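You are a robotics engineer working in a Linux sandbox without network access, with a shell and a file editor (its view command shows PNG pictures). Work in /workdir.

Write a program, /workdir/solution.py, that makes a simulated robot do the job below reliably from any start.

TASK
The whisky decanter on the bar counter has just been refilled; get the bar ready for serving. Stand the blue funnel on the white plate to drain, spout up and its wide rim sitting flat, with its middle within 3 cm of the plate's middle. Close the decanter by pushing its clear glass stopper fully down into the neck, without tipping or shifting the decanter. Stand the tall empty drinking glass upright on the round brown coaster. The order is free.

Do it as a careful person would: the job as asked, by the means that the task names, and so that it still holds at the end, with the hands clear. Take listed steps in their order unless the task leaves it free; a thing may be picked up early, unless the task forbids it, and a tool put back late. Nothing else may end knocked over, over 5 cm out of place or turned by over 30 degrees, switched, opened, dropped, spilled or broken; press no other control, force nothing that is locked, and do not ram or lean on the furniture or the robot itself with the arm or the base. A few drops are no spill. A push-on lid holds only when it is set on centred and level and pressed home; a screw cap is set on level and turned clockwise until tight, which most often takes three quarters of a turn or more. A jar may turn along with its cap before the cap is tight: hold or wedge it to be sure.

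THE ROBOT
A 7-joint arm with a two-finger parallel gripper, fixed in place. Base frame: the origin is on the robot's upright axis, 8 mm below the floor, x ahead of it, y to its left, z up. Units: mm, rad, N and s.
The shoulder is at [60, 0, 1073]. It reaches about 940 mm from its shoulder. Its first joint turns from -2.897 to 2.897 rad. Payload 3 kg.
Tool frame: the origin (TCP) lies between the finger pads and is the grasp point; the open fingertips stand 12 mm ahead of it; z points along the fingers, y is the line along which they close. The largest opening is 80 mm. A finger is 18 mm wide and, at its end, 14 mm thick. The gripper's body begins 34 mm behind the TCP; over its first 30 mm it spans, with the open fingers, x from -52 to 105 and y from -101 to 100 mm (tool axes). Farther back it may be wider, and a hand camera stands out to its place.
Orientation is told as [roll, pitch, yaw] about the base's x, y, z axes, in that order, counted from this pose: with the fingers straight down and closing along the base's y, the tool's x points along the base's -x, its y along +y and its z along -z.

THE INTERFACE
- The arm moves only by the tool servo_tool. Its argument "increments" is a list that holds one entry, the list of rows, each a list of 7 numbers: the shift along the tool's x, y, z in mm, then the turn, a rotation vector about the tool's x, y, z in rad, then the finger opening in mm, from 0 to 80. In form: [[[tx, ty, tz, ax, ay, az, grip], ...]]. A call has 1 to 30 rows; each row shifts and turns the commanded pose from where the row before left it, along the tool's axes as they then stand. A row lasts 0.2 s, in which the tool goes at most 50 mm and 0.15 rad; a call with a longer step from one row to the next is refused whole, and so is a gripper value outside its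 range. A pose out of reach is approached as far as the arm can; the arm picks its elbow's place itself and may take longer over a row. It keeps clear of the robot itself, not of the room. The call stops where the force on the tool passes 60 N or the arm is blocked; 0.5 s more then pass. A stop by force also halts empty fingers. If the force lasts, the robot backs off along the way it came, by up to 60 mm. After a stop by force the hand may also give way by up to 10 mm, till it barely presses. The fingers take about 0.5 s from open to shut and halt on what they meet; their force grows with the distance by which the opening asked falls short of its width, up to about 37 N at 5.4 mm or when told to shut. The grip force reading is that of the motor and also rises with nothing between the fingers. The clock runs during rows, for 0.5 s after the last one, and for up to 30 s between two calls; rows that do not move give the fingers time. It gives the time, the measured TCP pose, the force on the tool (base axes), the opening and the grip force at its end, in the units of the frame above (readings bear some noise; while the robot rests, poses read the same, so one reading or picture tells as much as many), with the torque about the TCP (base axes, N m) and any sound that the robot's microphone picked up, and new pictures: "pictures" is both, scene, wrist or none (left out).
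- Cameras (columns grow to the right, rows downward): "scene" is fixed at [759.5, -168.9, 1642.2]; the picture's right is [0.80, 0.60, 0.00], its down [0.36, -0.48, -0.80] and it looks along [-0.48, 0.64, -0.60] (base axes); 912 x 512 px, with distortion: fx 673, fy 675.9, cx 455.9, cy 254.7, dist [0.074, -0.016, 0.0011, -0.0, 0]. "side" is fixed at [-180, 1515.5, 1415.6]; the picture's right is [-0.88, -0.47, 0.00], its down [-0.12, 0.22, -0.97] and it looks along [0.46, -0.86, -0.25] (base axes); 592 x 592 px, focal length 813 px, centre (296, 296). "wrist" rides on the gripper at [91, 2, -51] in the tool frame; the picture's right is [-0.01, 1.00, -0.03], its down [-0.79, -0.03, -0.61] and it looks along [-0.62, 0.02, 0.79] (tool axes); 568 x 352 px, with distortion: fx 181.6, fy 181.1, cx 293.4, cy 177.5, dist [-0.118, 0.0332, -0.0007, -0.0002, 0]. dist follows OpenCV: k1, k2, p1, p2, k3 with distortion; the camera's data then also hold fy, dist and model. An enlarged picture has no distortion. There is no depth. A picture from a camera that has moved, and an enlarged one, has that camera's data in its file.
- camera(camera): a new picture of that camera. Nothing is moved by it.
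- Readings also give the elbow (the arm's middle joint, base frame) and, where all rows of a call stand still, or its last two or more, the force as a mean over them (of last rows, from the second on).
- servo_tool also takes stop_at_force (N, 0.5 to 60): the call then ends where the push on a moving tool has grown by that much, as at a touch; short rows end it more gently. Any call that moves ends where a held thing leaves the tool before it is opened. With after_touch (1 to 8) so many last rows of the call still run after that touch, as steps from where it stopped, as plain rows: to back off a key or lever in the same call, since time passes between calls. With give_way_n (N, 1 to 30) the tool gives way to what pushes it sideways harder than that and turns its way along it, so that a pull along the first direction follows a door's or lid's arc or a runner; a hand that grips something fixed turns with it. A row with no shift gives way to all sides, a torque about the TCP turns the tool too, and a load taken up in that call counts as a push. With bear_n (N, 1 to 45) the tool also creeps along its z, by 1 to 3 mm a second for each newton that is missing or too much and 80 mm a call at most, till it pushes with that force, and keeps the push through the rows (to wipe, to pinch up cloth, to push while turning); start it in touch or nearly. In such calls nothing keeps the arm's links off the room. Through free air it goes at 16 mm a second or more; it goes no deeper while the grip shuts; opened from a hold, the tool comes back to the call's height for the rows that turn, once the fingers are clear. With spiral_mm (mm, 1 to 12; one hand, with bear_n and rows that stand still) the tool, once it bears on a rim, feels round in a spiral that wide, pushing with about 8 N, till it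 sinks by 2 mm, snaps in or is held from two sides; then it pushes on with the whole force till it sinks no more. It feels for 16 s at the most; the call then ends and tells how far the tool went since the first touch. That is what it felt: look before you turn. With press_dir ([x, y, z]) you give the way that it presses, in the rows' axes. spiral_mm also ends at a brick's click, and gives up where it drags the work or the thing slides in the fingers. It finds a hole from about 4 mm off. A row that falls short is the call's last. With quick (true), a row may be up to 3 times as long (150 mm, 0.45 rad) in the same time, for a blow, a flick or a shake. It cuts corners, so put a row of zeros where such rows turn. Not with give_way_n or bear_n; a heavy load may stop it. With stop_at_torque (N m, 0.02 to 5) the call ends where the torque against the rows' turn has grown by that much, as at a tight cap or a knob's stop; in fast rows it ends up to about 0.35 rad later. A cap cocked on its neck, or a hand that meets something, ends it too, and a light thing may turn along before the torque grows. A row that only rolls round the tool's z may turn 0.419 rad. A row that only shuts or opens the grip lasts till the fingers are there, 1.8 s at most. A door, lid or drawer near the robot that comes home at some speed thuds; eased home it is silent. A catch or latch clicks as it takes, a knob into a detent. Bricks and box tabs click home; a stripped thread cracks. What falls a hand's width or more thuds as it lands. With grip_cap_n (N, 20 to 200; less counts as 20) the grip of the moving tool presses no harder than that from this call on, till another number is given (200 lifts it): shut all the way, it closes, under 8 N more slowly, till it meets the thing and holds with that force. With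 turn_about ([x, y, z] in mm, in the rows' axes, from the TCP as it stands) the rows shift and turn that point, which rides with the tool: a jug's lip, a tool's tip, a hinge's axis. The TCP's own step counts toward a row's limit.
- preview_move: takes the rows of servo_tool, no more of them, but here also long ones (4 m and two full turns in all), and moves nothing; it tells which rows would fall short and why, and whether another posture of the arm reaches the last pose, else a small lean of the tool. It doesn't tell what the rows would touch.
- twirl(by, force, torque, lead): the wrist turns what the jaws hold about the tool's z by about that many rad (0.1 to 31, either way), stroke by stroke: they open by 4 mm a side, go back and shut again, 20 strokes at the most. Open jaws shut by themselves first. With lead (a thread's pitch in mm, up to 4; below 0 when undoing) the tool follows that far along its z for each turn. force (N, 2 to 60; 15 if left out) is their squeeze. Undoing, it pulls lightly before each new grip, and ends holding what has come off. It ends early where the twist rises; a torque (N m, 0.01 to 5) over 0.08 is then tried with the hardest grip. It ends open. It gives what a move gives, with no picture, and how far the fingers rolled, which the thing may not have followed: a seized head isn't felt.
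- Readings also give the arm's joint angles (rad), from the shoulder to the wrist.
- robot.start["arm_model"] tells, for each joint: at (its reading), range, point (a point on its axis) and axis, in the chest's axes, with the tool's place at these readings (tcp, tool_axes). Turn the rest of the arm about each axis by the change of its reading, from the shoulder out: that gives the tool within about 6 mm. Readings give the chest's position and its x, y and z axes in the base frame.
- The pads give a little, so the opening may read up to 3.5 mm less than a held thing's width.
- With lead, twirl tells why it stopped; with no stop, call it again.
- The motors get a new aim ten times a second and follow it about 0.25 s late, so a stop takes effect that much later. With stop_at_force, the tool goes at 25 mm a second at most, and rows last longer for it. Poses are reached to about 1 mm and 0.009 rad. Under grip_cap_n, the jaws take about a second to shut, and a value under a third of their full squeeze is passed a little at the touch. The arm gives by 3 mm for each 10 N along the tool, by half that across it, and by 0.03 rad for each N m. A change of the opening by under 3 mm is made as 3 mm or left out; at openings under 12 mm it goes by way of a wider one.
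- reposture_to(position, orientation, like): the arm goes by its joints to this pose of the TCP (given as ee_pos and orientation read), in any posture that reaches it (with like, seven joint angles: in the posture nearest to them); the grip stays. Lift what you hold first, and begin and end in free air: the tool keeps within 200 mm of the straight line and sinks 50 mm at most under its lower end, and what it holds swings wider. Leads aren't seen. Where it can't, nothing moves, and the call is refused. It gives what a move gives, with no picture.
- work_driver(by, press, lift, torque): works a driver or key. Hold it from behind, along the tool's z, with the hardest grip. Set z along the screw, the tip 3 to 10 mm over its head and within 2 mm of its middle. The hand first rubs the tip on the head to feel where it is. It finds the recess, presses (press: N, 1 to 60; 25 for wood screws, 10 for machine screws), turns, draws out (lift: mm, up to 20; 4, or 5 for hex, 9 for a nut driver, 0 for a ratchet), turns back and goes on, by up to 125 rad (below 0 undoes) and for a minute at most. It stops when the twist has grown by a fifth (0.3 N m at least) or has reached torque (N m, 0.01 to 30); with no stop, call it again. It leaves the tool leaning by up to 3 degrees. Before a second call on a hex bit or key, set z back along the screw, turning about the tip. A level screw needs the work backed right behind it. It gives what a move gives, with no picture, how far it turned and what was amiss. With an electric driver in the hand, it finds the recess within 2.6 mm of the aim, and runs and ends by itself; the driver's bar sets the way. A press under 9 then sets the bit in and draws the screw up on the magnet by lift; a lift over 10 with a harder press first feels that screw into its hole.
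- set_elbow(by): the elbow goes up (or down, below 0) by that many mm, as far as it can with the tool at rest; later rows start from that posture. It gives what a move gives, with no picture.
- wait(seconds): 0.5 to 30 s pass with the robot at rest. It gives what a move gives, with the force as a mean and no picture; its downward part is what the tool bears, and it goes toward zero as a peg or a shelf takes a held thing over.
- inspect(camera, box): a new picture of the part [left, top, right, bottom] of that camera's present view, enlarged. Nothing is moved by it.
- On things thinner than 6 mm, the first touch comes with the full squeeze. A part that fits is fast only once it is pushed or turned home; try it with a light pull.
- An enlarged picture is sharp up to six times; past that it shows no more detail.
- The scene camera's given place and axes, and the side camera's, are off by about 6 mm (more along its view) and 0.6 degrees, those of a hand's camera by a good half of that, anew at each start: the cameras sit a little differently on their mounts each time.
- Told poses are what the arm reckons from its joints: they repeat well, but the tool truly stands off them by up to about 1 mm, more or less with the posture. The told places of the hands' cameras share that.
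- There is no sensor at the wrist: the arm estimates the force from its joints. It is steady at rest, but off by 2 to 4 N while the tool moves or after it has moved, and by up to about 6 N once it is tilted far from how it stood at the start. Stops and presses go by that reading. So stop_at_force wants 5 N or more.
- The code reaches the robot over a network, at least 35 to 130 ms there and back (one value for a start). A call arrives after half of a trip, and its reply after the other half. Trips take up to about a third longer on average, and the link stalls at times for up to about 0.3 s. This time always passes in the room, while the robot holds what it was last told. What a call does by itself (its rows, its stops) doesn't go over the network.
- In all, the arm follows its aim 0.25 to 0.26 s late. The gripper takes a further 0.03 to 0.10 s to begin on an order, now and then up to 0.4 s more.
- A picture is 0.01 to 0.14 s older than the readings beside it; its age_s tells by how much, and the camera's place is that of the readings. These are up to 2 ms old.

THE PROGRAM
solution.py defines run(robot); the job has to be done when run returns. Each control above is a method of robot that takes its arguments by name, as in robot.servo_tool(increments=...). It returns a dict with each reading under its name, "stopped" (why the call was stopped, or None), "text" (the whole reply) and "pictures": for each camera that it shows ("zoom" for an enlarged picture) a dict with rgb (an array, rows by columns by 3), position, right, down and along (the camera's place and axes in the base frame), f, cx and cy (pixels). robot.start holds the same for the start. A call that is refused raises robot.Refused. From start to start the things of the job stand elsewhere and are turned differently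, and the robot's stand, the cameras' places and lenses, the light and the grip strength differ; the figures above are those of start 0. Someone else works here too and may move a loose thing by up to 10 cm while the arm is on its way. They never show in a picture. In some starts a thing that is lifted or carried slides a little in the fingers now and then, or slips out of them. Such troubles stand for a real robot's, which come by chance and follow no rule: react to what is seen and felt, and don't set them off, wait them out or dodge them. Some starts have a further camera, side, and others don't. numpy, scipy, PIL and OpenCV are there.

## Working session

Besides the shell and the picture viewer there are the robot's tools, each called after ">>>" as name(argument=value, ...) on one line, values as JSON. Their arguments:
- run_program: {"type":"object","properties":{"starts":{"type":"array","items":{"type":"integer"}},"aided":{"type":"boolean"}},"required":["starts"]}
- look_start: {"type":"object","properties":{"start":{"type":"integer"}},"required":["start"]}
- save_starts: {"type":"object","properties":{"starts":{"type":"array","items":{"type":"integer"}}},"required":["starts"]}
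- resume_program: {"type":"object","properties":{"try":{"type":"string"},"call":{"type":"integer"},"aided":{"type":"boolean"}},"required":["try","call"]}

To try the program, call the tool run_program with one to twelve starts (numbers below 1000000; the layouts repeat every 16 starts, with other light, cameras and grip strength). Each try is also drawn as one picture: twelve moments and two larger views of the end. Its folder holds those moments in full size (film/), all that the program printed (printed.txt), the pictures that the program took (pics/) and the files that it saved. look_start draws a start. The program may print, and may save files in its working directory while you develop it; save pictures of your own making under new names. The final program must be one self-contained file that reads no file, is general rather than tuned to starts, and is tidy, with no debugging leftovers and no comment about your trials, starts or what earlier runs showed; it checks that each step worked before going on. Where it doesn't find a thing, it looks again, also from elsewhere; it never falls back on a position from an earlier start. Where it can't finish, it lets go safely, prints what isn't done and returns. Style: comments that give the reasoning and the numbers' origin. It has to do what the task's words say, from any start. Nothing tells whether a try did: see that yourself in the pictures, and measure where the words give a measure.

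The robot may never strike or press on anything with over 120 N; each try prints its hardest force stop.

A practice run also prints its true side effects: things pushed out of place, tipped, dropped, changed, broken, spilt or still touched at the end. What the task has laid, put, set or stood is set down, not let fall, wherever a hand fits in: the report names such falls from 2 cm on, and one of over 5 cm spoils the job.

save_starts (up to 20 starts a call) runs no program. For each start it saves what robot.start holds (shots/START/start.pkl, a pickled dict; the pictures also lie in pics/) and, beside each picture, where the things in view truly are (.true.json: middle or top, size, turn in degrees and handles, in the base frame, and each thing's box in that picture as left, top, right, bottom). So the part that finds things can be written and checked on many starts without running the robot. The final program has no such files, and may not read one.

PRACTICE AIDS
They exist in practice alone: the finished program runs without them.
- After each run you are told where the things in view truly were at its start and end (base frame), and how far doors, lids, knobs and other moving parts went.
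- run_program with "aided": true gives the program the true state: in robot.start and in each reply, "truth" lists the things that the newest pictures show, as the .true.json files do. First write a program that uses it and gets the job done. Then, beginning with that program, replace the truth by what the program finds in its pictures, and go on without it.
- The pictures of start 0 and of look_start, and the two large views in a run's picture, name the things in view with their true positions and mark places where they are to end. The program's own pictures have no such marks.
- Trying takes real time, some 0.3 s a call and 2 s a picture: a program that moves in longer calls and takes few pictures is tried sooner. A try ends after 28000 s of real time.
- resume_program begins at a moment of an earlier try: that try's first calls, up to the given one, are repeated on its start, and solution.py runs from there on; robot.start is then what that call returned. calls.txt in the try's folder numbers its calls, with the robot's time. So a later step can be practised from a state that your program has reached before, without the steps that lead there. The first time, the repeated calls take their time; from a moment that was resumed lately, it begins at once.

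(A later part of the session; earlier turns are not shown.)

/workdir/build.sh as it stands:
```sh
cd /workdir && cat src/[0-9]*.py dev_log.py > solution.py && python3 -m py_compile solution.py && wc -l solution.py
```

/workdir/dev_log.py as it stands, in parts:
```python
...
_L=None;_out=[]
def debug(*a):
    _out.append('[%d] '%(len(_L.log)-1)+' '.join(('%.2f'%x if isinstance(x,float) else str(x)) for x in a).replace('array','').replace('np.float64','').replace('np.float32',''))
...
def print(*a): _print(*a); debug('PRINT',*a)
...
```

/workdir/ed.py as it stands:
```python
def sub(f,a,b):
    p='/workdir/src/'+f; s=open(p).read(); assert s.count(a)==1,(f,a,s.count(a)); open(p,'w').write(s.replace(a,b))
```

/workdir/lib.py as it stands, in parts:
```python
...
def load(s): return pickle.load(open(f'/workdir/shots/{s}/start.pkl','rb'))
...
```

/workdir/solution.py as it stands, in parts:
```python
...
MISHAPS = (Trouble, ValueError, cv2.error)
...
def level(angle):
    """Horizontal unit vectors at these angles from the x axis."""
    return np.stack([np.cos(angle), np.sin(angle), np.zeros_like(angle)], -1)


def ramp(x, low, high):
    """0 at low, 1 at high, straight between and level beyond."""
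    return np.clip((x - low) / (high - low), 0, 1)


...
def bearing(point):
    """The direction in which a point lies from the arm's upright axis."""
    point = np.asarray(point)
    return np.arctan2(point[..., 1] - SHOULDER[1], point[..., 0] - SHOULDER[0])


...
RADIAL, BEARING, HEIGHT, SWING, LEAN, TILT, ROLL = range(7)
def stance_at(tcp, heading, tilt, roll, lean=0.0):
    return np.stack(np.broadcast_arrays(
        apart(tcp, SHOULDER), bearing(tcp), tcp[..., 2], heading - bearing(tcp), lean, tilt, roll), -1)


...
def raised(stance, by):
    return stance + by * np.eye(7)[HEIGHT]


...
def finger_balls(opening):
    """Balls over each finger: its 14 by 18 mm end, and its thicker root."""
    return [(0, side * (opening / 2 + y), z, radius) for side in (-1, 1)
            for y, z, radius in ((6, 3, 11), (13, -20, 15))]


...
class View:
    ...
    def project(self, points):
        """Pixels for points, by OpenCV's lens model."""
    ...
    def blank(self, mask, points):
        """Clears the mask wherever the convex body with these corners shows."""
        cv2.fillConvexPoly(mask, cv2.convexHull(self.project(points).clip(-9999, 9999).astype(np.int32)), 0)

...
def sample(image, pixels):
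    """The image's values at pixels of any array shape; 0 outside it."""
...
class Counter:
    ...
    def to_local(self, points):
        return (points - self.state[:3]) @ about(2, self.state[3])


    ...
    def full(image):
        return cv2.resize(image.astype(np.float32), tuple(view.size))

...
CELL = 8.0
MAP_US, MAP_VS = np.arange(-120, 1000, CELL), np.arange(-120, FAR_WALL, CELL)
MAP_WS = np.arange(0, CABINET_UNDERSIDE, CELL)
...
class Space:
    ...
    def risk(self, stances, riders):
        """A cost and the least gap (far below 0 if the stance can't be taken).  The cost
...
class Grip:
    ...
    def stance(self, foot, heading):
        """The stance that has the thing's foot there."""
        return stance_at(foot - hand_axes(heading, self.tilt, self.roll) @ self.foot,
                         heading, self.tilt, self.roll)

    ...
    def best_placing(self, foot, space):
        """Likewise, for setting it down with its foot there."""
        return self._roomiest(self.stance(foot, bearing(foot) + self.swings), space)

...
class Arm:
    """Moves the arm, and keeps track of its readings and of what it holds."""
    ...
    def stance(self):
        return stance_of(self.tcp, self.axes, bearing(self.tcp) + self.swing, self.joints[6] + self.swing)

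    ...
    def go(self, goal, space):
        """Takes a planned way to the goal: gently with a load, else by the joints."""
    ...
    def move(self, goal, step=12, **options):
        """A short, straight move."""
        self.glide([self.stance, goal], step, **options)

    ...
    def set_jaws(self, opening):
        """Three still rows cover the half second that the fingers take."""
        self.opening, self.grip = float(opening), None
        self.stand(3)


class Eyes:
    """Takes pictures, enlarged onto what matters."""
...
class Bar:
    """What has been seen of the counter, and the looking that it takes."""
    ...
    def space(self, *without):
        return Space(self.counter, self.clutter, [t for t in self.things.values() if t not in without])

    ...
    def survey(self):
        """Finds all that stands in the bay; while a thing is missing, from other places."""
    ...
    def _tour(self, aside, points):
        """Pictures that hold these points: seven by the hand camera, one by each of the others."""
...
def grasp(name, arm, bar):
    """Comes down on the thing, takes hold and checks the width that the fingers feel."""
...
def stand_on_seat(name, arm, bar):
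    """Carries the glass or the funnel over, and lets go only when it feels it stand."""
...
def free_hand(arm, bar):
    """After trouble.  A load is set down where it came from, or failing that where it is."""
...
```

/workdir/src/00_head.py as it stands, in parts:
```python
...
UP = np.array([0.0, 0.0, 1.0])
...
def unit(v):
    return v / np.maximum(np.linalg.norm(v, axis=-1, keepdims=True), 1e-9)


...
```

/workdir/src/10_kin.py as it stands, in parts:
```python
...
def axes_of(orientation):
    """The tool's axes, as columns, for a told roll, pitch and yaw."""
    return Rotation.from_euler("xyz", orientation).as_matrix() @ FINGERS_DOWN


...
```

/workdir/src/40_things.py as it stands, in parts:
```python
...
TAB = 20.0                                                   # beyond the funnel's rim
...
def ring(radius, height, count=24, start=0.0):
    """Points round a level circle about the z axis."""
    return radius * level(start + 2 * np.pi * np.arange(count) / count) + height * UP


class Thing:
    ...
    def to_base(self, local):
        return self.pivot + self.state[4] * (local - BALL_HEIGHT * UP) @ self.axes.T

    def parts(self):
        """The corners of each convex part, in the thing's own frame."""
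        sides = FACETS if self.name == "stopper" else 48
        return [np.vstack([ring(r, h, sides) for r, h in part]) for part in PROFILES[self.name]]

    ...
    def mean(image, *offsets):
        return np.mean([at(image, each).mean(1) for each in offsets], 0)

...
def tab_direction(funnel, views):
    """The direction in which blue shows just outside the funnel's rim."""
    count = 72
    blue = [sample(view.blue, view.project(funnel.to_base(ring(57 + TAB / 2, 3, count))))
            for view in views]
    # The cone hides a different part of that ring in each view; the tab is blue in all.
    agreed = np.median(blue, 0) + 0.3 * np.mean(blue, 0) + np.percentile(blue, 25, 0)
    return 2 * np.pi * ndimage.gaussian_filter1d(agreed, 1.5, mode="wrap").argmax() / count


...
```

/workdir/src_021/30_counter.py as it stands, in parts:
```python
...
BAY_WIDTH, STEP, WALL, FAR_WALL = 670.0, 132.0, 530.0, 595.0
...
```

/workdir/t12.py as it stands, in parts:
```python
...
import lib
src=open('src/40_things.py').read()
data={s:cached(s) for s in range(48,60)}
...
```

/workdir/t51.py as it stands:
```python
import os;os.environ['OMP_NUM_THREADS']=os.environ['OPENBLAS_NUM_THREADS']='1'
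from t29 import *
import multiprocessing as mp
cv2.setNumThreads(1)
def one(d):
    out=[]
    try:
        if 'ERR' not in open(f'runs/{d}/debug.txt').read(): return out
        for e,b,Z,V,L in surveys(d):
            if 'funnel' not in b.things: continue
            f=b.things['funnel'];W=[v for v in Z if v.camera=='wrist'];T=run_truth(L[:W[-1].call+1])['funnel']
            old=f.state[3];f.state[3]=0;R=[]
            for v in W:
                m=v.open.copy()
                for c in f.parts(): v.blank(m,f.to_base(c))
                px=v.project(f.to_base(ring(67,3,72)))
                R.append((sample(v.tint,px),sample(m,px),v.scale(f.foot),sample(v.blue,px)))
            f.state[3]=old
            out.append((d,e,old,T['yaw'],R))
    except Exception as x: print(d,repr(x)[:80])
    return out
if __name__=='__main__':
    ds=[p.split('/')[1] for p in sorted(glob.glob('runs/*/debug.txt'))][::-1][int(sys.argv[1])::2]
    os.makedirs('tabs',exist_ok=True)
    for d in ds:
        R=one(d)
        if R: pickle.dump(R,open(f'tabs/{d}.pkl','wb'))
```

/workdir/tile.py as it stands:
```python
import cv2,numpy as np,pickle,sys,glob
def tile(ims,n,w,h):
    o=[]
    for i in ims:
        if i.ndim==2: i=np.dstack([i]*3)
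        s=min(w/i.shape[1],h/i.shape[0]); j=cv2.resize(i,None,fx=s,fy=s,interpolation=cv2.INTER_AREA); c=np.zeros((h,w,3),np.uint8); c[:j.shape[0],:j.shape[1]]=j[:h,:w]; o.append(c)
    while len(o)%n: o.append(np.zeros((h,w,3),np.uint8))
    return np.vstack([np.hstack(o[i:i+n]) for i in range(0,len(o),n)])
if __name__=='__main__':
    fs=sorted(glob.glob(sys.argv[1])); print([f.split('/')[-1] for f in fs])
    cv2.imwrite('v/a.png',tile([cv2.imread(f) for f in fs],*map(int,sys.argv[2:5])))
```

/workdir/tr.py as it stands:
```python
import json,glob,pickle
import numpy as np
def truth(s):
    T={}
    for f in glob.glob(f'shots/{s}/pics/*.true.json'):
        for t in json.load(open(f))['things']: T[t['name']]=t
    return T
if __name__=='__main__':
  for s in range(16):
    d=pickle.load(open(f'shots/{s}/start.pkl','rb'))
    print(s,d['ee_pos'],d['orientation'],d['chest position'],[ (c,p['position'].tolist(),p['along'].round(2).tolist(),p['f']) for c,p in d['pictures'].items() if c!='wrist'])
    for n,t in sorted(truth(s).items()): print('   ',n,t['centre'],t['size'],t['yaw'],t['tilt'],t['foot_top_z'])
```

```bash
cd /workdir && pkill -f t51.py; python3 - <<'EOF'
from ed import sub
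sub('40_things.py','''    """The direction in which blue shows just outside the funnel's rim."""
    count = 72
    blue = [sample(view.blue, view.project(funnel.to_base(ring(57 + TAB / 2, 3, count))))
            for view in views]
    # The cone hides a different part of that ring in each view; the tab is blue in all.
    agreed = np.median(blue, 0) + 0.3 * np.mean(blue, 0) + np.percentile(blue, 25, 0)
    return 2 * np.pi * ndimage.gaussian_filter1d(agreed, 1.5, mode="wrap").argmax() / count
''','''    """The direction in which blue shows just outside the funnel's rim, wherever the cone
    doesn't hide that.  The tab is small enough to blur into its ground, so a faint blue counts."""
    count, blue, seen = 72, 0, 1
    for view in views:
        pixels, clear = view.project(funnel.to_base(ring(57 + TAB / 2, 3, count))), view.open.copy()
        for corners in funnel.parts():
            view.blank(clear, funnel.to_base(corners))
        visible = sample(clear, pixels) > 0.99
        blue = blue + visible * ramp(sample(view.tint, pixels) @ (-1, 0, 1), 0.15, 0.6)
        seen = seen + visible
    return 2 * np.pi * ndimage.gaussian_filter1d(blue / seen, 1.5, mode="wrap").argmax() / count
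''')
EOF
cat > only_glass.py <<'EOF'

def _run(robot):
    arm=Arm(robot);bar=Bar(arm,Eyes(robot,arm));bar.survey()
    try: stand_on_seat("glass",arm,bar)
    except MISHAPS as t:
        print(t);free_hand(arm,bar)
        bar._tour(0,bar.counter.to_base([(u, v, w) for u in (-20, 780) for v, w in ((-20, 0), (WALL, 0), (450, 200))]))
EOF
sh build.sh && cat only_glass.py >> solution.py; grep -n "Y" /dev/null; sed -n 60,129p src/30_counter.py | sed -n '/^def backdrop/,$p'
```

```text
1799 solution.py
def backdrop(view, counter):
    """What the bare furniture would look like.  Sets view.tint, the picture's
    log colour less that of top or wall, and view.backed, 1 where one of those
    two light, plain surfaces lies behind the pixel."""
    shrink = 4
    small = view.log[shrink // 2::shrink, shrink // 2::shrink]
    pixels = np.indices(small.shape[:2])[::-1].transpose(1, 2, 0) * shrink + shrink // 2
    eye = counter.to_local(view.place)
    rays = view.rays(pixels) @ about(2, counter.state[3])

    def meet(axis, value):
        along = (value - eye[axis]) / (rays[..., axis] + 1e-12)
        return np.moveaxis(eye + np.where(along > 0, along, np.nan)[..., None] * rays, -1, 0)

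    u, v, _ = meet(2, 0)
    top = ((u > 6) & (u < 1400) & (v > np.where(u < BAY_WIDTH - 6, 6, STEP + 6))
           & (v < np.where(u < CABINET_WIDTH, WALL, FAR_WALL)))
    u, _, w = meet(1, WALL)
    wall = (u > 6) & (u < CABINET_WIDTH) & (w > 0) & (w < CABINET_UNDERSIDE)
    u, _, w = meet(1, FAR_WALL)
    far_wall = (u > CABINET_WIDTH) & (u < 1400) & (w > 0) & (w < CABINET_UNDERSIDE)
    u, v, _ = meet(2, CABINET_UNDERSIDE)
    hidden = (u > -20) & (u < CABINET_WIDTH + 20) & (v > CABINET_FRONT - 20) & (eye[2] > CABINET_UNDERSIDE)

    plain = np.zeros_like(small) + (np.median(small[top], 0) if top.any() else 0)
    backed = np.zeros(top.shape, np.float32)
    for surface in (far_wall & ~hidden, top & ~hidden, wall & ~hidden):
        if surface.sum() > 30:
            # Smooth ever more finely, leaving out what stands out from the last round.
            guess = np.median(small[surface], 0)
            for width, tolerance in ((20, 0.35), (10, 0.2), (7, 0.13), (7, 0.1)):
                weight = (surface * np.exp(-(contrast(small - guess) / tolerance) ** 2)
                          + 1e-4 * surface + 1e-12).astype(np.float32)
                guess = (cv2.GaussianBlur(small * weight[..., None], (0, 0), width)
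                         / cv2.GaussianBlur(weight, (0, 0), width)[..., None])
            plain[surface], backed[surface] = guess[surface], 1

    def full(image):
        return cv2.resize(image.astype(np.float32), tuple(view.size))

    view.tint, view.backed = view.log - full(plain), full(backed)
    view.open = view.open * (full(hidden) == 0)


def contrast(tint):
    """How much a colour stands out.  Shade changes brightness but hardly hue."""
    grey = tint.mean(-1, keepdims=True)
    return np.hypot(grey[..., 0], 2 * np.linalg.norm(tint - grey, axis=-1))
```

>>> resume_program(try="035_start225", call=1, aided=true)

```text
start 225: the program ran to its end; ended at 70 s after 47 calls; force stops 0; side effects: none; picture: runs/042_start225/film.png
truly, at the start (base frame, mm): funnel middle [386.0, 506.0, 968.0], turned 76.0 degrees; side plate middle [130.0, 543.0, 915.0], turned -27.0 degrees; crystal decanter middle [541.0, 448.0, 1009.0], turned 42.0 degrees; highball glass middle [272.0, 745.0, 978.0], turned 170.0 degrees; coaster middle [114.0, 755.0, 909.0], turned -28.0 degrees; bitters bottle middle [338.0, 641.0, 970.0], turned -10.0 degrees; decanter stopper middle [480.0, 646.0, 943.0], turned -3.0 degrees
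truly, at the end (base frame, mm): funnel middle [386.0, 506.0, 968.0], turned 76.0 degrees; side plate middle [130.0, 543.0, 915.0], turned -27.0 degrees; crystal decanter middle [541.0, 448.0, 1009.0], turned 42.0 degrees; highball glass middle [117.0, 752.0, 985.0], turned -168.0 degrees; coaster middle [114.0, 755.0, 909.0], turned -28.0 degrees; bitters bottle middle [338.0, 641.0, 970.0], turned -10.0 degrees; decanter stopper middle [480.0, 646.0, 943.0], turned -3.0 degrees; left bar cabinet drawer middle [289.0, 574.0, 764.0], slid to 52.2 (shut 0.0, open 408.0)
truly, parts that move: left bar cabinet drawer slides from 0 (shut) to 408 (open) mm: 52.2 at the start, 52.2 to 52.2 on the way, 52.2 at the end
```

```bash
cd /workdir && cp final_031.py solution.py; grep -H "slipped\|slid to" runs/*/printed.txt | cut -c6-100; ls -d runs/* | wc -l; grep -h "head glass" runs/*/debug.txt | awk '{print $4}' | sort | uniq -c; ls *.py | tr '\n' ' '; cat ed.py
```

```text
009_start51/printed.txt:    raise Trouble(f"the {load.name} slipped out of the fingers")
009_start51/printed.txt:<run_path>.Trouble: the stopper slipped out of the fingers
010_start57/printed.txt:Looking again, because the glass slipped out of the fingers.
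012_start78/printed.txt:Looking again, because the glass slipped out of the fingers.
012_start78/printed.txt:Looking again, because the funnel slipped out of the fingers.
013_start81/printed.txt:Looking again, because the stopper slipped out of the fingers.
014_start76/printed.txt:Looking again, because the stopper slipped out of the fingers.
016_start101/printed.txt:Looking again, because the funnel slipped out of the fingers.
016_start109/printed.txt:Looking again, because the funnel slipped out of the fingers.
016_start109/printed.txt:Looking again, because the stopper slipped out of the fingers.
017_start53/printed.txt:Giving up, because the glass slipped out of the fingers.
019_start119/printed.txt:Looking again, because the stopper slipped out of the fingers.
020_start64/printed.txt:Giving up, because the funnel slipped out of the fingers.
021_start68/printed.txt:Looking again, because the stopper slipped out of the fingers.
021_start71/printed.txt:Looking again, because the stopper slipped out of the fingers.
024_start111/printed.txt:Looking again, because the glass slipped out of the fingers.
024_start117/printed.txt:Looking again, because the stopper slipped out of the fingers.
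024_start117/printed.txt:Looking again, because the stopper slipped out of the fingers.
024_start117/printed.txt:Looking again, because the stopper slipped out of the fingers.
028_start114/printed.txt:Looking again, because the glass slipped out of the fingers.
028_start114/printed.txt:Looking again, because the stopper slipped out of the fingers.
029_start203/printed.txt:Looking again, because the stopper slipped out of the fingers.
031_start218/printed.txt:Looking again, because the stopper slipped out of the fingers.
035_start225/printed.txt:Looking again, because the glass slipped out of the fingers.
040_start225/printed.txt:Looking again, because the stopper slipped out of the fingers.
040_start225/printed.txt:Looking again, because the stopper slipped out of the fingers.
192
      6 0.70
     19 0.75
     44 0.80
     52 0.85
     41 0.90
     34 0.95
      2 1.00
      2 1.05
base0.py cam.py dev_deaf.py dev_edge.py dev_fit1.py dev_fit2.py dev_log.py dev_noside.py dev_topple.py ed.py ev.py exp1.py final_029.py final_031.py lg.py lib.py mont.py only_glass.py probe.py rep.py room.py scores.py slides.py solution.py st.py t1.py t10.py t11.py t12.py t13.py t14.py t15.py t2.py t20.py t21.py t22.py t23.py t24.py t25.py t26.py t27.py t28.py t29.py t3.py t30.py t31.py t32.py t33.py t34.py t35.py t36.py t4.py t40.py t41.py t42.py t43.py t5.py t50.py t51.py t52.py t6.py t7.py t8.py t9.py tile.py tl.py tr.py def sub(f,a,b):
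    p='/workdir/src/'+f; s=open(p).read(); assert s.count(a)==1,(f,a,s.count(a)); open(p,'w').write(s.replace(a,b))
```

```bash
cd /workdir && cat dev_topple.py; python3 - <<'EOF'
import cv2,glob,json
from tile import tile
fs=sorted(glob.glob('runs/035_start225/pics/*_zoom.png'))[10:19]
ims=[cv2.imread(f) for f in fs];print([i.shape for i in ims])
cv2.imwrite('v/a.png',tile(ims,3,480,320))
EOF
```

```text
# ---- practice only: do glass and funnel, let the stopper fall on its way, look at it and stop
_serve=serve
def serve(arm,bar):
    r=np.random.default_rng(abs(int(arm.robot.start['ee_pos'][0]*10)))
    j=JOBS.pop('stopper'); _serve(arm,bar); JOBS['stopper']=j
    grasp('stopper',arm,bar); g=arm.grip
    arm.move(raised(g.origin,25),6)
    way=bar.things['decanter'].foot-g.thing.foot; way[2]=0
    foot=g.thing.foot+unit(way)*(np.linalg.norm(way)-110)*r.uniform(0.2,1); sp=bar.space(g.thing)
    arm.go(g.stance(foot,g.best_placing(foot,sp)[2]),sp)
    a=r.uniform(0,6.28); debug('topple',a)
    s0=arm.stance; s=s0.copy(); s[TILT]+=0.2*np.cos(a); s[LEAN]+=0.2*np.sin(a); arm.move(s,6)
    arm.set_jaws(80); arm.move(raised(s0,50)); arm.robot.wait(seconds=3)
    return _serve(arm,bar)
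[(351, 568, 3), (351, 568, 3), (351, 568, 3), (351, 568, 3), (351, 568, 3), (351, 568, 3), (351, 568, 3), (514, 912, 3), (592, 592, 3)]
```

View /workdir/v/a.png

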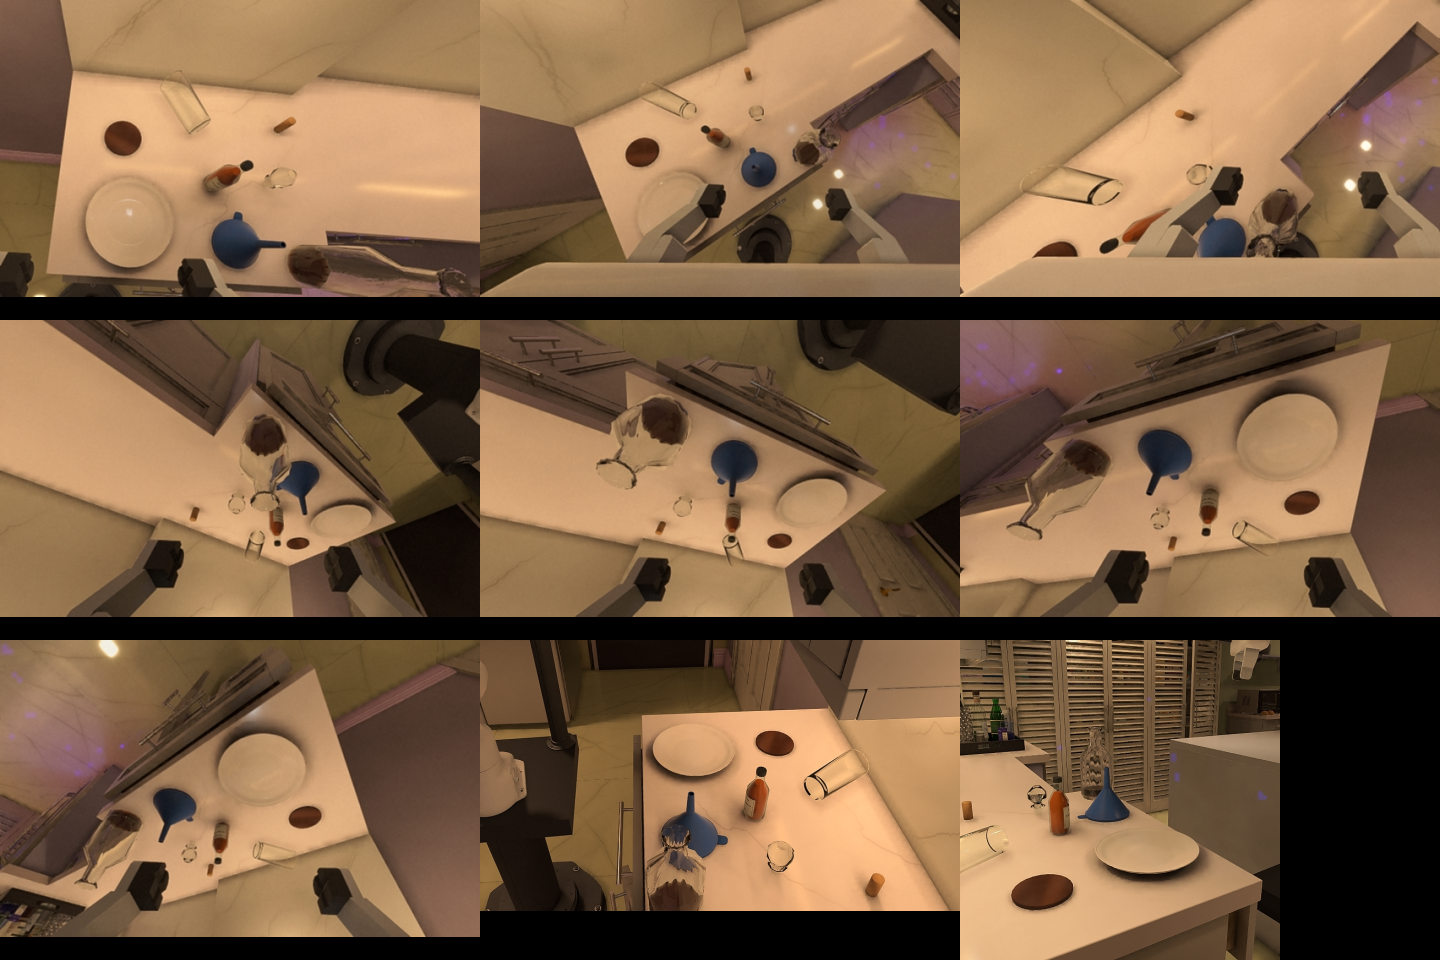

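```bash
cd /workdir && cat > t53.py <<'EOF'
from lib import *
for d in ('010_start57','012_start78','017_start53','024_start111','028_start114'):
    try: L=pickle.load(open(f'runs/{d}/log.pkl','rb'))
    except Exception as e: print(d,e);continue
    k=[i for i,(n,kw,r) in enumerate(L) if 'left the tool' in str(r.get('stopped')) or (r.get('finger_gap',80)<5)][0]
    def g(rng):
        for i in rng:
            for t in L[i][2].get('truth') or []:
                if t['name']=='highball glass': return t
    a,b=g(range(k,-1,-1)),g(range(k,len(L)))
    r=L[k][2];ax=axes_of(r['orientation']);h=unit(ax[:,2]*(1,1,0));tilt=np.arccos(-ax[2,2])
    j=max(i for i in range(k) if 60<L[i][2].get('finger_gap',0)<68 and L[i-1][2].get('finger_gap',0)>68)
    tcp0=np.array(L[j][2]['ee_pos'])
    print(d,k-j,'tilt %.2f'%tilt,'moved',np.array(r['ee_pos'])-tcp0,str(r['stopped'])[:20])
    if a and b:
        dd=np.array(b['centre'])-a['centre'];print('   pads ahead of axis %.1f'%((tcp0+3*ax[:,2]-a['centre'])@h),'kick',round(dd@h,1),round(dd@np.cross(UP,h),1),b['tilt'])
EOF
python3 t53.py; cat slides.py | head -20
```

```text
010_start57 2 tilt 0.94 moved [-28.4  42.9  33.7] stopped in row 7: th
   pads ahead of axis -1.2 kick 0.0 0.0 0
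012_start78 2 tilt 0.85 moved [-48.2  20.1  32.3] stopped in row 7: th
   pads ahead of axis -0.2 kick 0.0 0.0 0
017_start53 2 tilt 0.90 moved [-29.6  86.4  32.9] stopped in row 10: t
   pads ahead of axis -35.0 kick 0.0 0.0 0
024_start111 2 tilt 0.80 moved [15.7 66.9 34.3] stopped in row 9: th
   pads ahead of axis -20.4 kick 0.0 0.0 0
028_start114 1 tilt 0.75 moved [-0.9 -0.6 32.1] stopped in row 10: t
   pads ahead of axis -2.3 kick 0.0 0.0 0
"""events from truth: slides in hand, things moved by others"""
from lib import *
for d in sorted(glob.glob(f'runs/{sys.argv[1]}*')):
    L=pickle.load(open(d+'/log.pkl','rb'));prev={};last={};out=[];start={}
    for i,(n,kw,r) in enumerate(L):
        if 'ee_pos' not in r: continue
        A=axes_of(r['orientation'])
        for t in r.get('truth') or []:
            if sum(x['name']==t['name'] for x in r['truth'])>1 or t['name']=='drink can' or 'centre' not in t or t['centre'][2]>1300 or t['centre'][2]<890: continue
            nm=t['name'];c=np.array(t['centre']);rel=(c-r['ee_pos'])@A
            held=3<r['finger_gap']<70 and np.linalg.norm(rel)<85 and r.get('gripper_force',0)>10
            if held and nm in prev:
                if np.linalg.norm(rel-prev[nm][0])>2.2 or abs(t['tilt']-prev[nm][1])>1: out.append(f"[{i}] {nm[-7:]} slid {(A@(rel-prev[nm][0])).round()} tilt {t['tilt']} at {np.linalg.norm(c-start[nm]):.0f}")
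            elif nm in last and np.linalg.norm(c-last[nm])>3: out.append(f"[{i}] {nm[-9:]} {'fell' if nm in prev else 'MOVED'} {(c-last[nm]).round()} tilt {t['tilt']} dist {np.linalg.norm(last[nm]-tcp):.0f}>{np.linalg.norm(last[nm]-r['ee_pos']):.0f} t={r['t']}")
            if held: start[nm]=start[nm] if nm in prev else c;prev[nm]=rel,t['tilt']
            else: prev.pop(nm,None)
            last[nm]=c
        tcp=np.array(r['ee_pos'])
    print(d[5:],'; '.join(out))
```

```bash
cd /workdir && python3 - <<'EOF'
s=open('t53.py').read()
s=s.replace("    if a and b:\n        dd=np.array(b['centre'])-a['centre']","    a,b=g(range(j,-1,-1)),g(range(min(k+2,len(L)-1),len(L)))\n    if a and b:\n        dd=np.array(b['centre'])-a['centre']-(np.array(r['ee_pos'])-tcp0)")
open('t53.py','w').write(s)
EOF
python3 t53.py; python3 slides.py 0 2>/dev/null | grep -o "\[[0-9]*\] l glass slid [^;]*" | head -30; for b in 010 011 012 013 014 017 018 020 021 024 028; do python3 slides.py $b 2>/dev/null | grep "l glass slid" | grep -o "^[0-9_a-z]*\|\[[0-9]*\] l glass slid [^;]*" | tr '\n' ' '; done
```

```text
010_start57 2 tilt 0.94 moved [-28.4  42.9  33.7] stopped in row 7: th
   pads ahead of axis -3.1 kick 9.2 -7.7 0
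012_start78 2 tilt 0.85 moved [-48.2  20.1  32.3] stopped in row 7: th
   pads ahead of axis -2.6 kick 3.5 -26.9 0
017_start53 2 tilt 0.90 moved [-29.6  86.4  32.9] stopped in row 10: t
   pads ahead of axis -3.9 kick -22.7 -27.6 0
024_start111 2 tilt 0.80 moved [15.7 66.9 34.3] stopped in row 9: th
   pads ahead of axis -2.9 kick -17.1 -26.0 0
028_start114 1 tilt 0.75 moved [-0.9 -0.6 32.1] stopped in row 10: t
   pads ahead of axis -4.6 kick -1.2 -0.7 0
010_start57 [38] l glass slid [0. 1. 0.] tilt 2 at 30 012_start68 [33] l glass slid [ -0.   1. -12.] tilt 0 at 16 013_start86 [37] l glass slid [-0.  2. -1.] tilt 2 at 307 017_start48 [97] l glass slid [ 0.  1. -0.] tilt 1 at 87 017_start50 [85] l glass slid [-0.  1.  0.] tilt 6 at 50 [86] l glass slid [ 0. -0. -0.] tilt 0 at 78 017_start53 [35] l glass slid [ -0.  -0. -11.] tilt 0 at 21 020_start71 [35] l glass slid [-1.  1. -2.] tilt 2 at 169 
```

```bash
cd /workdir && cat > dev_lay.py <<'EOF'

# ---- practice only: let the glass topple somewhere on its way, look at it and stop
def _run(robot):
    arm=Arm(robot);bar=Bar(arm,Eyes(robot,arm));bar.survey()
    r=np.random.default_rng(abs(int(robot.start['ee_pos'][0]*10)))
    grasp('glass',arm,bar); g=arm.grip
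    arm.move(raised(g.origin,25),6)
    way=bar.things['coaster'].foot-g.thing.foot; way[2]=0
    foot=g.thing.foot+unit(way)*max(np.linalg.norm(way)-100,0)*r.uniform(0,0.6); sp=bar.space(g.thing)
    arm.go(g.stance(foot,g.best_placing(foot,sp)[2]),sp)
    a=r.uniform(0,6.28); debug('topple',a)
    s0=arm.stance; s=s0.copy(); s[TILT]+=0.42*np.cos(a); s[LEAN]+=0.42*np.sin(a); arm.move(s,6)
    arm.set_jaws(80); arm.move(raised(s,50)); arm.move(raised(s0,50)); arm.robot.wait(seconds=3)
    bar._tour(0,bar.counter.to_base([(u, v, w) for u in (-20, 780) for v, w in ((-20, 0), (WALL, 0), (450, 200))]))
    T={t['name']:t for n,kw,x in _L.log for t in x.get('truth') or []}['highball glass']
    print(bar.counter.to_local(np.array(T['centre'])).round(),T['tilt'])
    bar._tour(0,np.array(T['centre'])+np.vstack([ring(100,-30,8),ring(100,35,8)]))
    arm.robot.wait(seconds=0.5)
EOF
sh build.sh && cat dev_lay.py >> solution.py
```

```text
1799 solution.py
```

>>> run_program(starts=[48,50,51,52,54,57,58,60], aided=true)

```text
start 48: the program ran to its end; ended at 148 s after 93 calls; force stops 0; side effects: none; picture: runs/043_start48/film.png
truly, at the start (base frame, mm): funnel middle [325.0, 342.0, 985.0], turned -136.0 degrees; side plate middle [244.0, 553.0, 932.0], turned 112.0 degrees; crystal decanter middle [447.0, 209.0, 1026.0], turned -73.0 degrees; highball glass middle [479.0, 551.0, 995.0], turned -47.0 degrees; coaster middle [576.0, 670.0, 926.0], turned 151.0 degrees; whisky tumbler middle [418.0, 679.0, 1460.0], turned -40.0 degrees
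truly, at the end (base frame, mm): funnel middle [325.0, 342.0, 985.0], turned -136.0 degrees; side plate middle [244.0, 553.0, 932.0], turned 112.0 degrees; crystal decanter middle [447.0, 209.0, 1026.0], turned -73.0 degrees; highball glass middle [418.0, 587.0, 995.0], turned 52.0 degrees; coaster middle [576.0, 670.0, 926.0], turned 151.0 degrees; whisky tumbler middle [418.0, 679.0, 1460.0], turned -40.0 degrees; whisky tumbler middle [491.0, 591.0, 1460.0], turned -55.0 degrees; caramel syrup bottle middle [352.0, 769.0, 1023.0], turned 4.0 degrees
truly, parts that move: left bar cabinet drawer slides from 0 (shut) to 408 (open) mm: 0 at the start, 0 to 0 on the way, 0 at the end
[275. 286.  73.] 0

start 50: the program ran to its end; ended at 124 s after 82 calls; force stops 0; side effects: none; picture: runs/043_start50/film.png
truly, at the start (base frame, mm): funnel middle [332.0, 454.0, 974.0], turned 65.0 degrees; side plate middle [204.0, 612.0, 922.0], turned -49.0 degrees; crystal decanter middle [443.0, 275.0, 1015.0], turned 89.0 degrees; highball glass middle [468.0, 569.0, 984.0], turned -58.0 degrees; coaster middle [391.0, 689.0, 915.0], turned -94.0 degrees
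truly, at the end (base frame, mm): funnel middle [332.0, 454.0, 974.0], turned 65.0 degrees; side plate middle [204.0, 612.0, 922.0], turned -49.0 degrees; crystal decanter middle [443.0, 275.0, 1015.0], turned 89.0 degrees; highball glass middle [414.0, 610.0, 984.0], turned -55.0 degrees; coaster middle [391.0, 689.0, 915.0], turned -94.0 degrees
truly, parts that move: left bar cabinet drawer slides from 0 (shut) to 408 (open) mm: 0 at the start, 0 to 0 on the way, 0 at the end
[287. 260.  74.] 0

start 51: the program crashed; ended at 70 s after 38 calls; force stops 0; side effects: none; picture: runs/043_start51/film.png
truly, at the start (base frame, mm): funnel middle [410.0, 299.0, 976.0], turned -24.0 degrees; side plate middle [237.0, 559.0, 923.0], turned 32.0 degrees; crystal decanter middle [498.0, 171.0, 1017.0], turned -140.0 degrees; highball glass middle [487.0, 546.0, 986.0], turned 135.0 degrees; coaster middle [344.0, 742.0, 917.0], turned -161.0 degrees
truly, at the end (base frame, mm): funnel middle [410.0, 299.0, 976.0], turned -24.0 degrees; side plate middle [237.0, 559.0, 923.0], turned 32.0 degrees; crystal decanter middle [498.0, 171.0, 1017.0], turned -140.0 degrees; highball glass middle [486.0, 614.0, 986.0], turned 135.0 degrees; coaster middle [344.0, 742.0, 917.0], turned -161.0 degrees; decanter stopper middle [576.0, 369.0, 951.0], turned -51.0 degrees; wine cork middle [675.0, 436.0, 935.0], turned -51.0 degrees; whisky tumbler middle [527.0, 588.0, 1451.0], turned -56.0 degrees; left bar cabinet drawer middle [436.0, 497.0, 772.0], slid to 0.0 (shut 0.0, open 408.0)
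truly, parts that move: left bar cabinet drawer slides from 0 (shut) to 408 (open) mm: 0 at the start, 0 to 0 on the way, 0 at the end
Traceback (most recent call last):
  File "solution.py", line 1797, in run
    try: _run(_L)
         ~~~~^^^^
  File "solution.py", line 1812, in _run
    arm.set_jaws(80); arm.move(raised(s,50)); arm.move(raised(s0,50)); arm.robot.wait(seconds=3)
                      ~~~~~~~~^^^^^^^^^^^^^^
  File "solution.py", line 1259, in move
    self.glide([self.stance, goal], step, **options)
    ~~~~~~~~~~^^^^^^^^^^^^^^^^^^^^^^^^^^^^^^^^^^^^^^
  File "solution.py", line 1235, in glide
    raise Trouble(f"the arm fell short: {stopped}")
<run_path>.Trouble: the arm fell short: None

start 52: the program ran to its end; ended at 119 s after 82 calls; force stops 0; side effects: tall glass tipped; picture: runs/043_start52/film.png
truly, at the start (base frame, mm): funnel middle [342.0, 499.0, 973.0], turned -25.0 degrees; side plate middle [173.0, 657.0, 921.0], turned -24.0 degrees; crystal decanter middle [450.0, 246.0, 1014.0], turned -34.0 degrees; highball glass middle [447.0, 611.0, 983.0], turned -48.0 degrees; coaster middle [314.0, 882.0, 914.0], turned -92.0 degrees; decanter stopper middle [517.0, 439.0, 949.0], turned -44.0 degrees; drink can middle [667.0, 333.0, 972.0], turned -141.0 degrees
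truly, at the end (base frame, mm): funnel middle [342.0, 499.0, 973.0], turned -25.0 degrees; side plate middle [173.0, 657.0, 921.0], turned -24.0 degrees; crystal decanter middle [450.0, 246.0, 1014.0], turned -34.0 degrees; highball glass middle [456.0, 610.0, 941.0], turned -101.0 degrees; coaster middle [314.0, 882.0, 914.0], turned -92.0 degrees
truly, parts that move: left bar cabinet drawer slides from 0 (shut) to 408 (open) mm: 0 at the start, 0 to 0 on the way, 0 at the end
[357. 327.  31.] 89

start 54: the program crashed; ended at 63 s after 36 calls; force stops 0; side effects: tall glass is still touched; picture: runs/043_start54/film.png
truly, at the start (base frame, mm): funnel middle [328.0, 432.0, 984.0], turned -141.0 degrees; side plate middle [179.0, 664.0, 932.0], turned 85.0 degrees; crystal decanter middle [430.0, 268.0, 1026.0], turned -130.0 degrees; highball glass middle [417.0, 555.0, 995.0], turned -64.0 degrees; coaster middle [346.0, 884.0, 925.0], turned -28.0 degrees; whisky tumbler middle [347.0, 734.0, 1459.0], turned -36.0 degrees
truly, at the end (base frame, mm): funnel middle [336.0, 433.0, 984.0], turned -141.0 degrees; side plate middle [179.0, 664.0, 932.0], turned 85.0 degrees; crystal decanter middle [430.0, 268.0, 1026.0], turned -130.0 degrees; highball glass middle [414.0, 655.0, 1024.0], turned -51.0 degrees; coaster middle [346.0, 884.0, 925.0], turned -28.0 degrees; raspberry syrup bottle middle [357.0, 696.0, 1031.0], turned -73.0 degrees; decanter stopper middle [495.0, 438.0, 960.0], turned -46.0 degrees; wine cork middle [589.0, 515.0, 944.0], turned -46.0 degrees; left bar cabinet drawer middle [344.0, 553.0, 781.0], slid to 0.0 (shut 0.0, open 408.0); whisky tumbler middle [427.0, 652.0, 1459.0], turned -51.0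 degrees; whisky tumbler middle [347.0, 734.0, 1459.0], turned -36.0 degrees; shot glass middle [480.0, 756.0, 1444.0], turned -38.0 degrees; whisky tumbler middle [509.0, 568.0, 1459.0], turned -43.0 degrees; shot glass middle [533.0, 698.0, 1444.0], turned -60.0 degrees
truly, parts that move: left bar cabinet drawer slides from 0 (shut) to 408 (open) mm: 0 at the start, 0 to 0 on the way, 0 at the end
Traceback (most recent call last):
  File "solution.py", line 1797, in run
    try: _run(_L)
         ~~~~^^^^
  File "solution.py", line 1811, in _run
    s0=arm.stance; s=s0.copy(); s[TILT]+=0.42*np.cos(a); s[LEAN]+=0.42*np.sin(a); arm.move(s,6)
                                                                                  ~~~~~~~~^^^^^
  File "solution.py", line 1259, in move
    self.glide([self.stance, goal], step, **options)
    ~~~~~~~~~~^^^^^^^^^^^^^^^^^^^^^^^^^^^^^^^^^^^^^^
  File "solution.py", line 1235, in glide
    raise Trouble(f"the arm fell short: {stopped}")
<run_path>.Trouble: the arm fell short: stopped in row 11: the arm was blocked; the commanded pose is now the measured one

start 57: the program crashed; ended at 68 s after 42 calls; force stops 0; side effects: tall glass is still touched; picture: runs/043_start57/film.png
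truly, at the start (base frame, mm): funnel middle [501.0, 88.0, 971.0], turned -162.0 degrees; side plate middle [457.0, 367.0, 919.0], turned 137.0 degrees; crystal decanter middle [635.0, -28.0, 1012.0], turned -170.0 degrees; highball glass middle [698.0, 228.0, 981.0], turned -176.0 degrees; coaster middle [657.0, 557.0, 912.0], turned 17.0 degrees; whisky tumbler middle [788.0, 181.0, 1446.0], turned -49.0 degrees
truly, at the end (base frame, mm): funnel middle [501.0, 88.0, 971.0], turned -162.0 degrees; side plate middle [457.0, 367.0, 919.0], turned 137.0 degrees; crystal decanter middle [635.0, -28.0, 1012.0], turned -170.0 degrees; highball glass middle [701.0, 352.0, 1018.0], turned -162.0 degrees; coaster middle [657.0, 557.0, 912.0], turned 17.0 degrees; salt shaker middle [699.0, 402.0, 954.0], turned 93.0 degrees; wine cork middle [872.0, 129.0, 931.0], turned -52.0 degrees; decanter stopper middle [761.0, 54.0, 947.0], turned -52.0 degrees; left bar cabinet drawer middle [622.0, 184.0, 767.0], slid to 0.0 (shut 0.0, open 408.0); whisky tumbler middle [788.0, 181.0, 1446.0], turned -49.0 degrees
truly, parts that move: left bar cabinet drawer slides from 0 (shut) to 408 (open) mm: 0 at the start, 0 to 0 on the way, 0 at the end
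Traceback (most recent call last):
  File "solution.py", line 1797, in run
    try: _run(_L)
         ~~~~^^^^
  File "solution.py", line 1811, in _run
    s0=arm.stance; s=s0.copy(); s[TILT]+=0.42*np.cos(a); s[LEAN]+=0.42*np.sin(a); arm.move(s,6)
                                                                                  ~~~~~~~~^^^^^
  File "solution.py", line 1259, in move
    self.glide([self.stance, goal], step, **options)
    ~~~~~~~~~~^^^^^^^^^^^^^^^^^^^^^^^^^^^^^^^^^^^^^^
  File "solution.py", line 1235, in glide
    raise Trouble(f"the arm fell short: {stopped}")
<run_path>.Trouble: the arm fell short: None

start 58: the program crashed; ended at 66 s after 41 calls; force stops 0; side effects: tall glass tipped; tall glass was dropped, not set down; picture: runs/043_start58/film.png
truly, at the start (base frame, mm): funnel middle [341.0, 504.0, 969.0], turned -130.0 degrees; side plate middle [106.0, 456.0, 916.0], turned -120.0 degrees; crystal decanter middle [563.0, 410.0, 1010.0], turned -177.0 degrees; highball glass middle [321.0, 678.0, 979.0], turned -12.0 degrees; coaster middle [169.0, 755.0, 910.0], turned -114.0 degrees
truly, at the end (base frame, mm): funnel middle [341.0, 504.0, 969.0], turned -130.0 degrees; side plate middle [106.0, 456.0, 916.0], turned -120.0 degrees; crystal decanter middle [563.0, 410.0, 1010.0], turned -177.0 degrees; highball glass middle [314.0, 711.0, 937.0], turned -43.0 degrees; coaster middle [169.0, 755.0, 910.0], turned -114.0 degrees; pepper jar middle [492.0, 715.0, 954.0], turned -98.0 degrees; ginger beer bottle middle [42.0, 716.0, 992.0], turned 40.0 degrees; decanter stopper middle [491.0, 558.0, 944.0], turned -7.0 degrees; wine cork middle [572.0, 710.0, 928.0], turned -7.0 degrees; whisky tumbler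 middle [190.0, 695.0, 1443.0], turned 3.0 degrees; left bar cabinet drawer middle [302.0, 552.0, 765.0], slid to 0.0 (shut 0.0, open 408.0)
truly, parts that move: left bar cabinet drawer slides from 0 (shut) to 408 (open) mm: 0 at the start, 0 to 0 on the way, 0 at the end
Traceback (most recent call last):
  File "solution.py", line 1797, in run
    try: _run(_L)
         ~~~~^^^^
  File "solution.py", line 1812, in _run
    arm.set_jaws(80); arm.move(raised(s,50)); arm.move(raised(s0,50)); arm.robot.wait(seconds=3)
                      ~~~~~~~~^^^^^^^^^^^^^^
  File "solution.py", line 1259, in move
    self.glide([self.stance, goal], step, **options)
    ~~~~~~~~~~^^^^^^^^^^^^^^^^^^^^^^^^^^^^^^^^^^^^^^
  File "solution.py", line 1235, in glide
    raise Trouble(f"the arm fell short: {stopped}")
<run_path>.Trouble: the arm fell short: stopped in row 8: the arm was blocked (hand on something outside); the commanded pose is now the measured one

start 60: the program ran to its end; ended at 128 s after 83 calls; force stops 0; side effects: none; picture: runs/043_start60/film.png
truly, at the start (base frame, mm): funnel middle [514.0, 135.0, 985.0], turned 114.0 degrees; side plate middle [587.0, 384.0, 933.0], turned -146.0 degrees; crystal decanter middle [533.0, -53.0, 1027.0], turned 65.0 degrees; highball glass middle [740.0, 183.0, 996.0], turned 86.0 degrees; coaster middle [864.0, 290.0, 926.0], turned -170.0 degrees
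truly, at the end (base frame, mm): funnel middle [514.0, 135.0, 985.0], turned 114.0 degrees; side plate middle [587.0, 384.0, 933.0], turned -146.0 degrees; crystal decanter middle [533.0, -53.0, 1027.0], turned 65.0 degrees; highball glass middle [748.0, 128.0, 996.0], turned 84.0 degrees; coaster middle [864.0, 290.0, 926.0], turned -170.0 degrees; whisky tumbler middle [783.0, 313.0, 1460.0], turned -80.0 degrees
truly, parts that move: left bar cabinet drawer slides from 0 (shut) to 408 (open) mm: 0 at the start, 0 to 0 on the way, 0 at the end
[389. 310.  74.] 0
```

```bash
cd /workdir && cp final_031.py solution.py
```

```text
(no output)
```

```bash
cd /workdir && cat > dev_lay.py <<'EOF'

# ---- practice only: push the glass over, look at it and stop
def _run(robot):
    arm=Arm(robot);bar=Bar(arm,Eyes(robot,arm));bar.survey()
    r=np.random.default_rng(abs(int(robot.start['ee_pos'][0]*10)))
    t=bar.things['glass'];sp=bar.space(t);full=bar.space();best=None
    for k in range(400):
        a=r.uniform(0,6.28) if k%20==0 else a
        d=level(a);h=bearing(t.foot)+r.uniform(-.5,.5);tilt=r.uniform(.4,.9)
        s=[stance_at(t.foot+x*d+z*UP,h,tilt,-np.pi) for x,z in((-55,185),(-55,143),(45,143),(45,185))]
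        if min(full.risk(np.array(s[:2]),finger_balls(0))[1].min()+12,sp.risk(np.array(s),finger_balls(0))[1].min())<15: continue
        p=bar.counter.to_local(t.foot+np.outer([60,100,140,180],d)+30*UP)
        if p[:,1].max()>WALL or ndimage.map_coordinates(sp.field,[(x-l[0])/CELL for x,l in zip(p.T,(MAP_US,MAP_VS,MAP_WS))],order=1).min()<33: continue
        break
    else: return print('no way')
    arm.set_jaws(0);arm.go(s[0],full)
    for x in s[1:]: arm.move(x,6)
    arm.set_jaws(80); arm.robot.wait(seconds=3)
    bar._tour(0,bar.counter.to_base([(u, v, w) for u in (-20, 780) for v, w in ((-20, 0), (WALL, 0), (450, 200))]))
    T={t['name']:t for n,kw,x in _L.log for t in x.get('truth') or []}['highball glass']
    print(bar.counter.to_local(np.array(T['centre'])).round(),T['tilt'],'dir',round(np.degrees(a-bar.counter.state[3])%360))
    bar._tour(0,np.array(T['centre'])+np.vstack([ring(100,-30,8),ring(100,35,8)]))
    arm.robot.wait(seconds=0.5)
EOF
sh build.sh && cat dev_lay.py >> solution.py
```

```text
1799 solution.py
```

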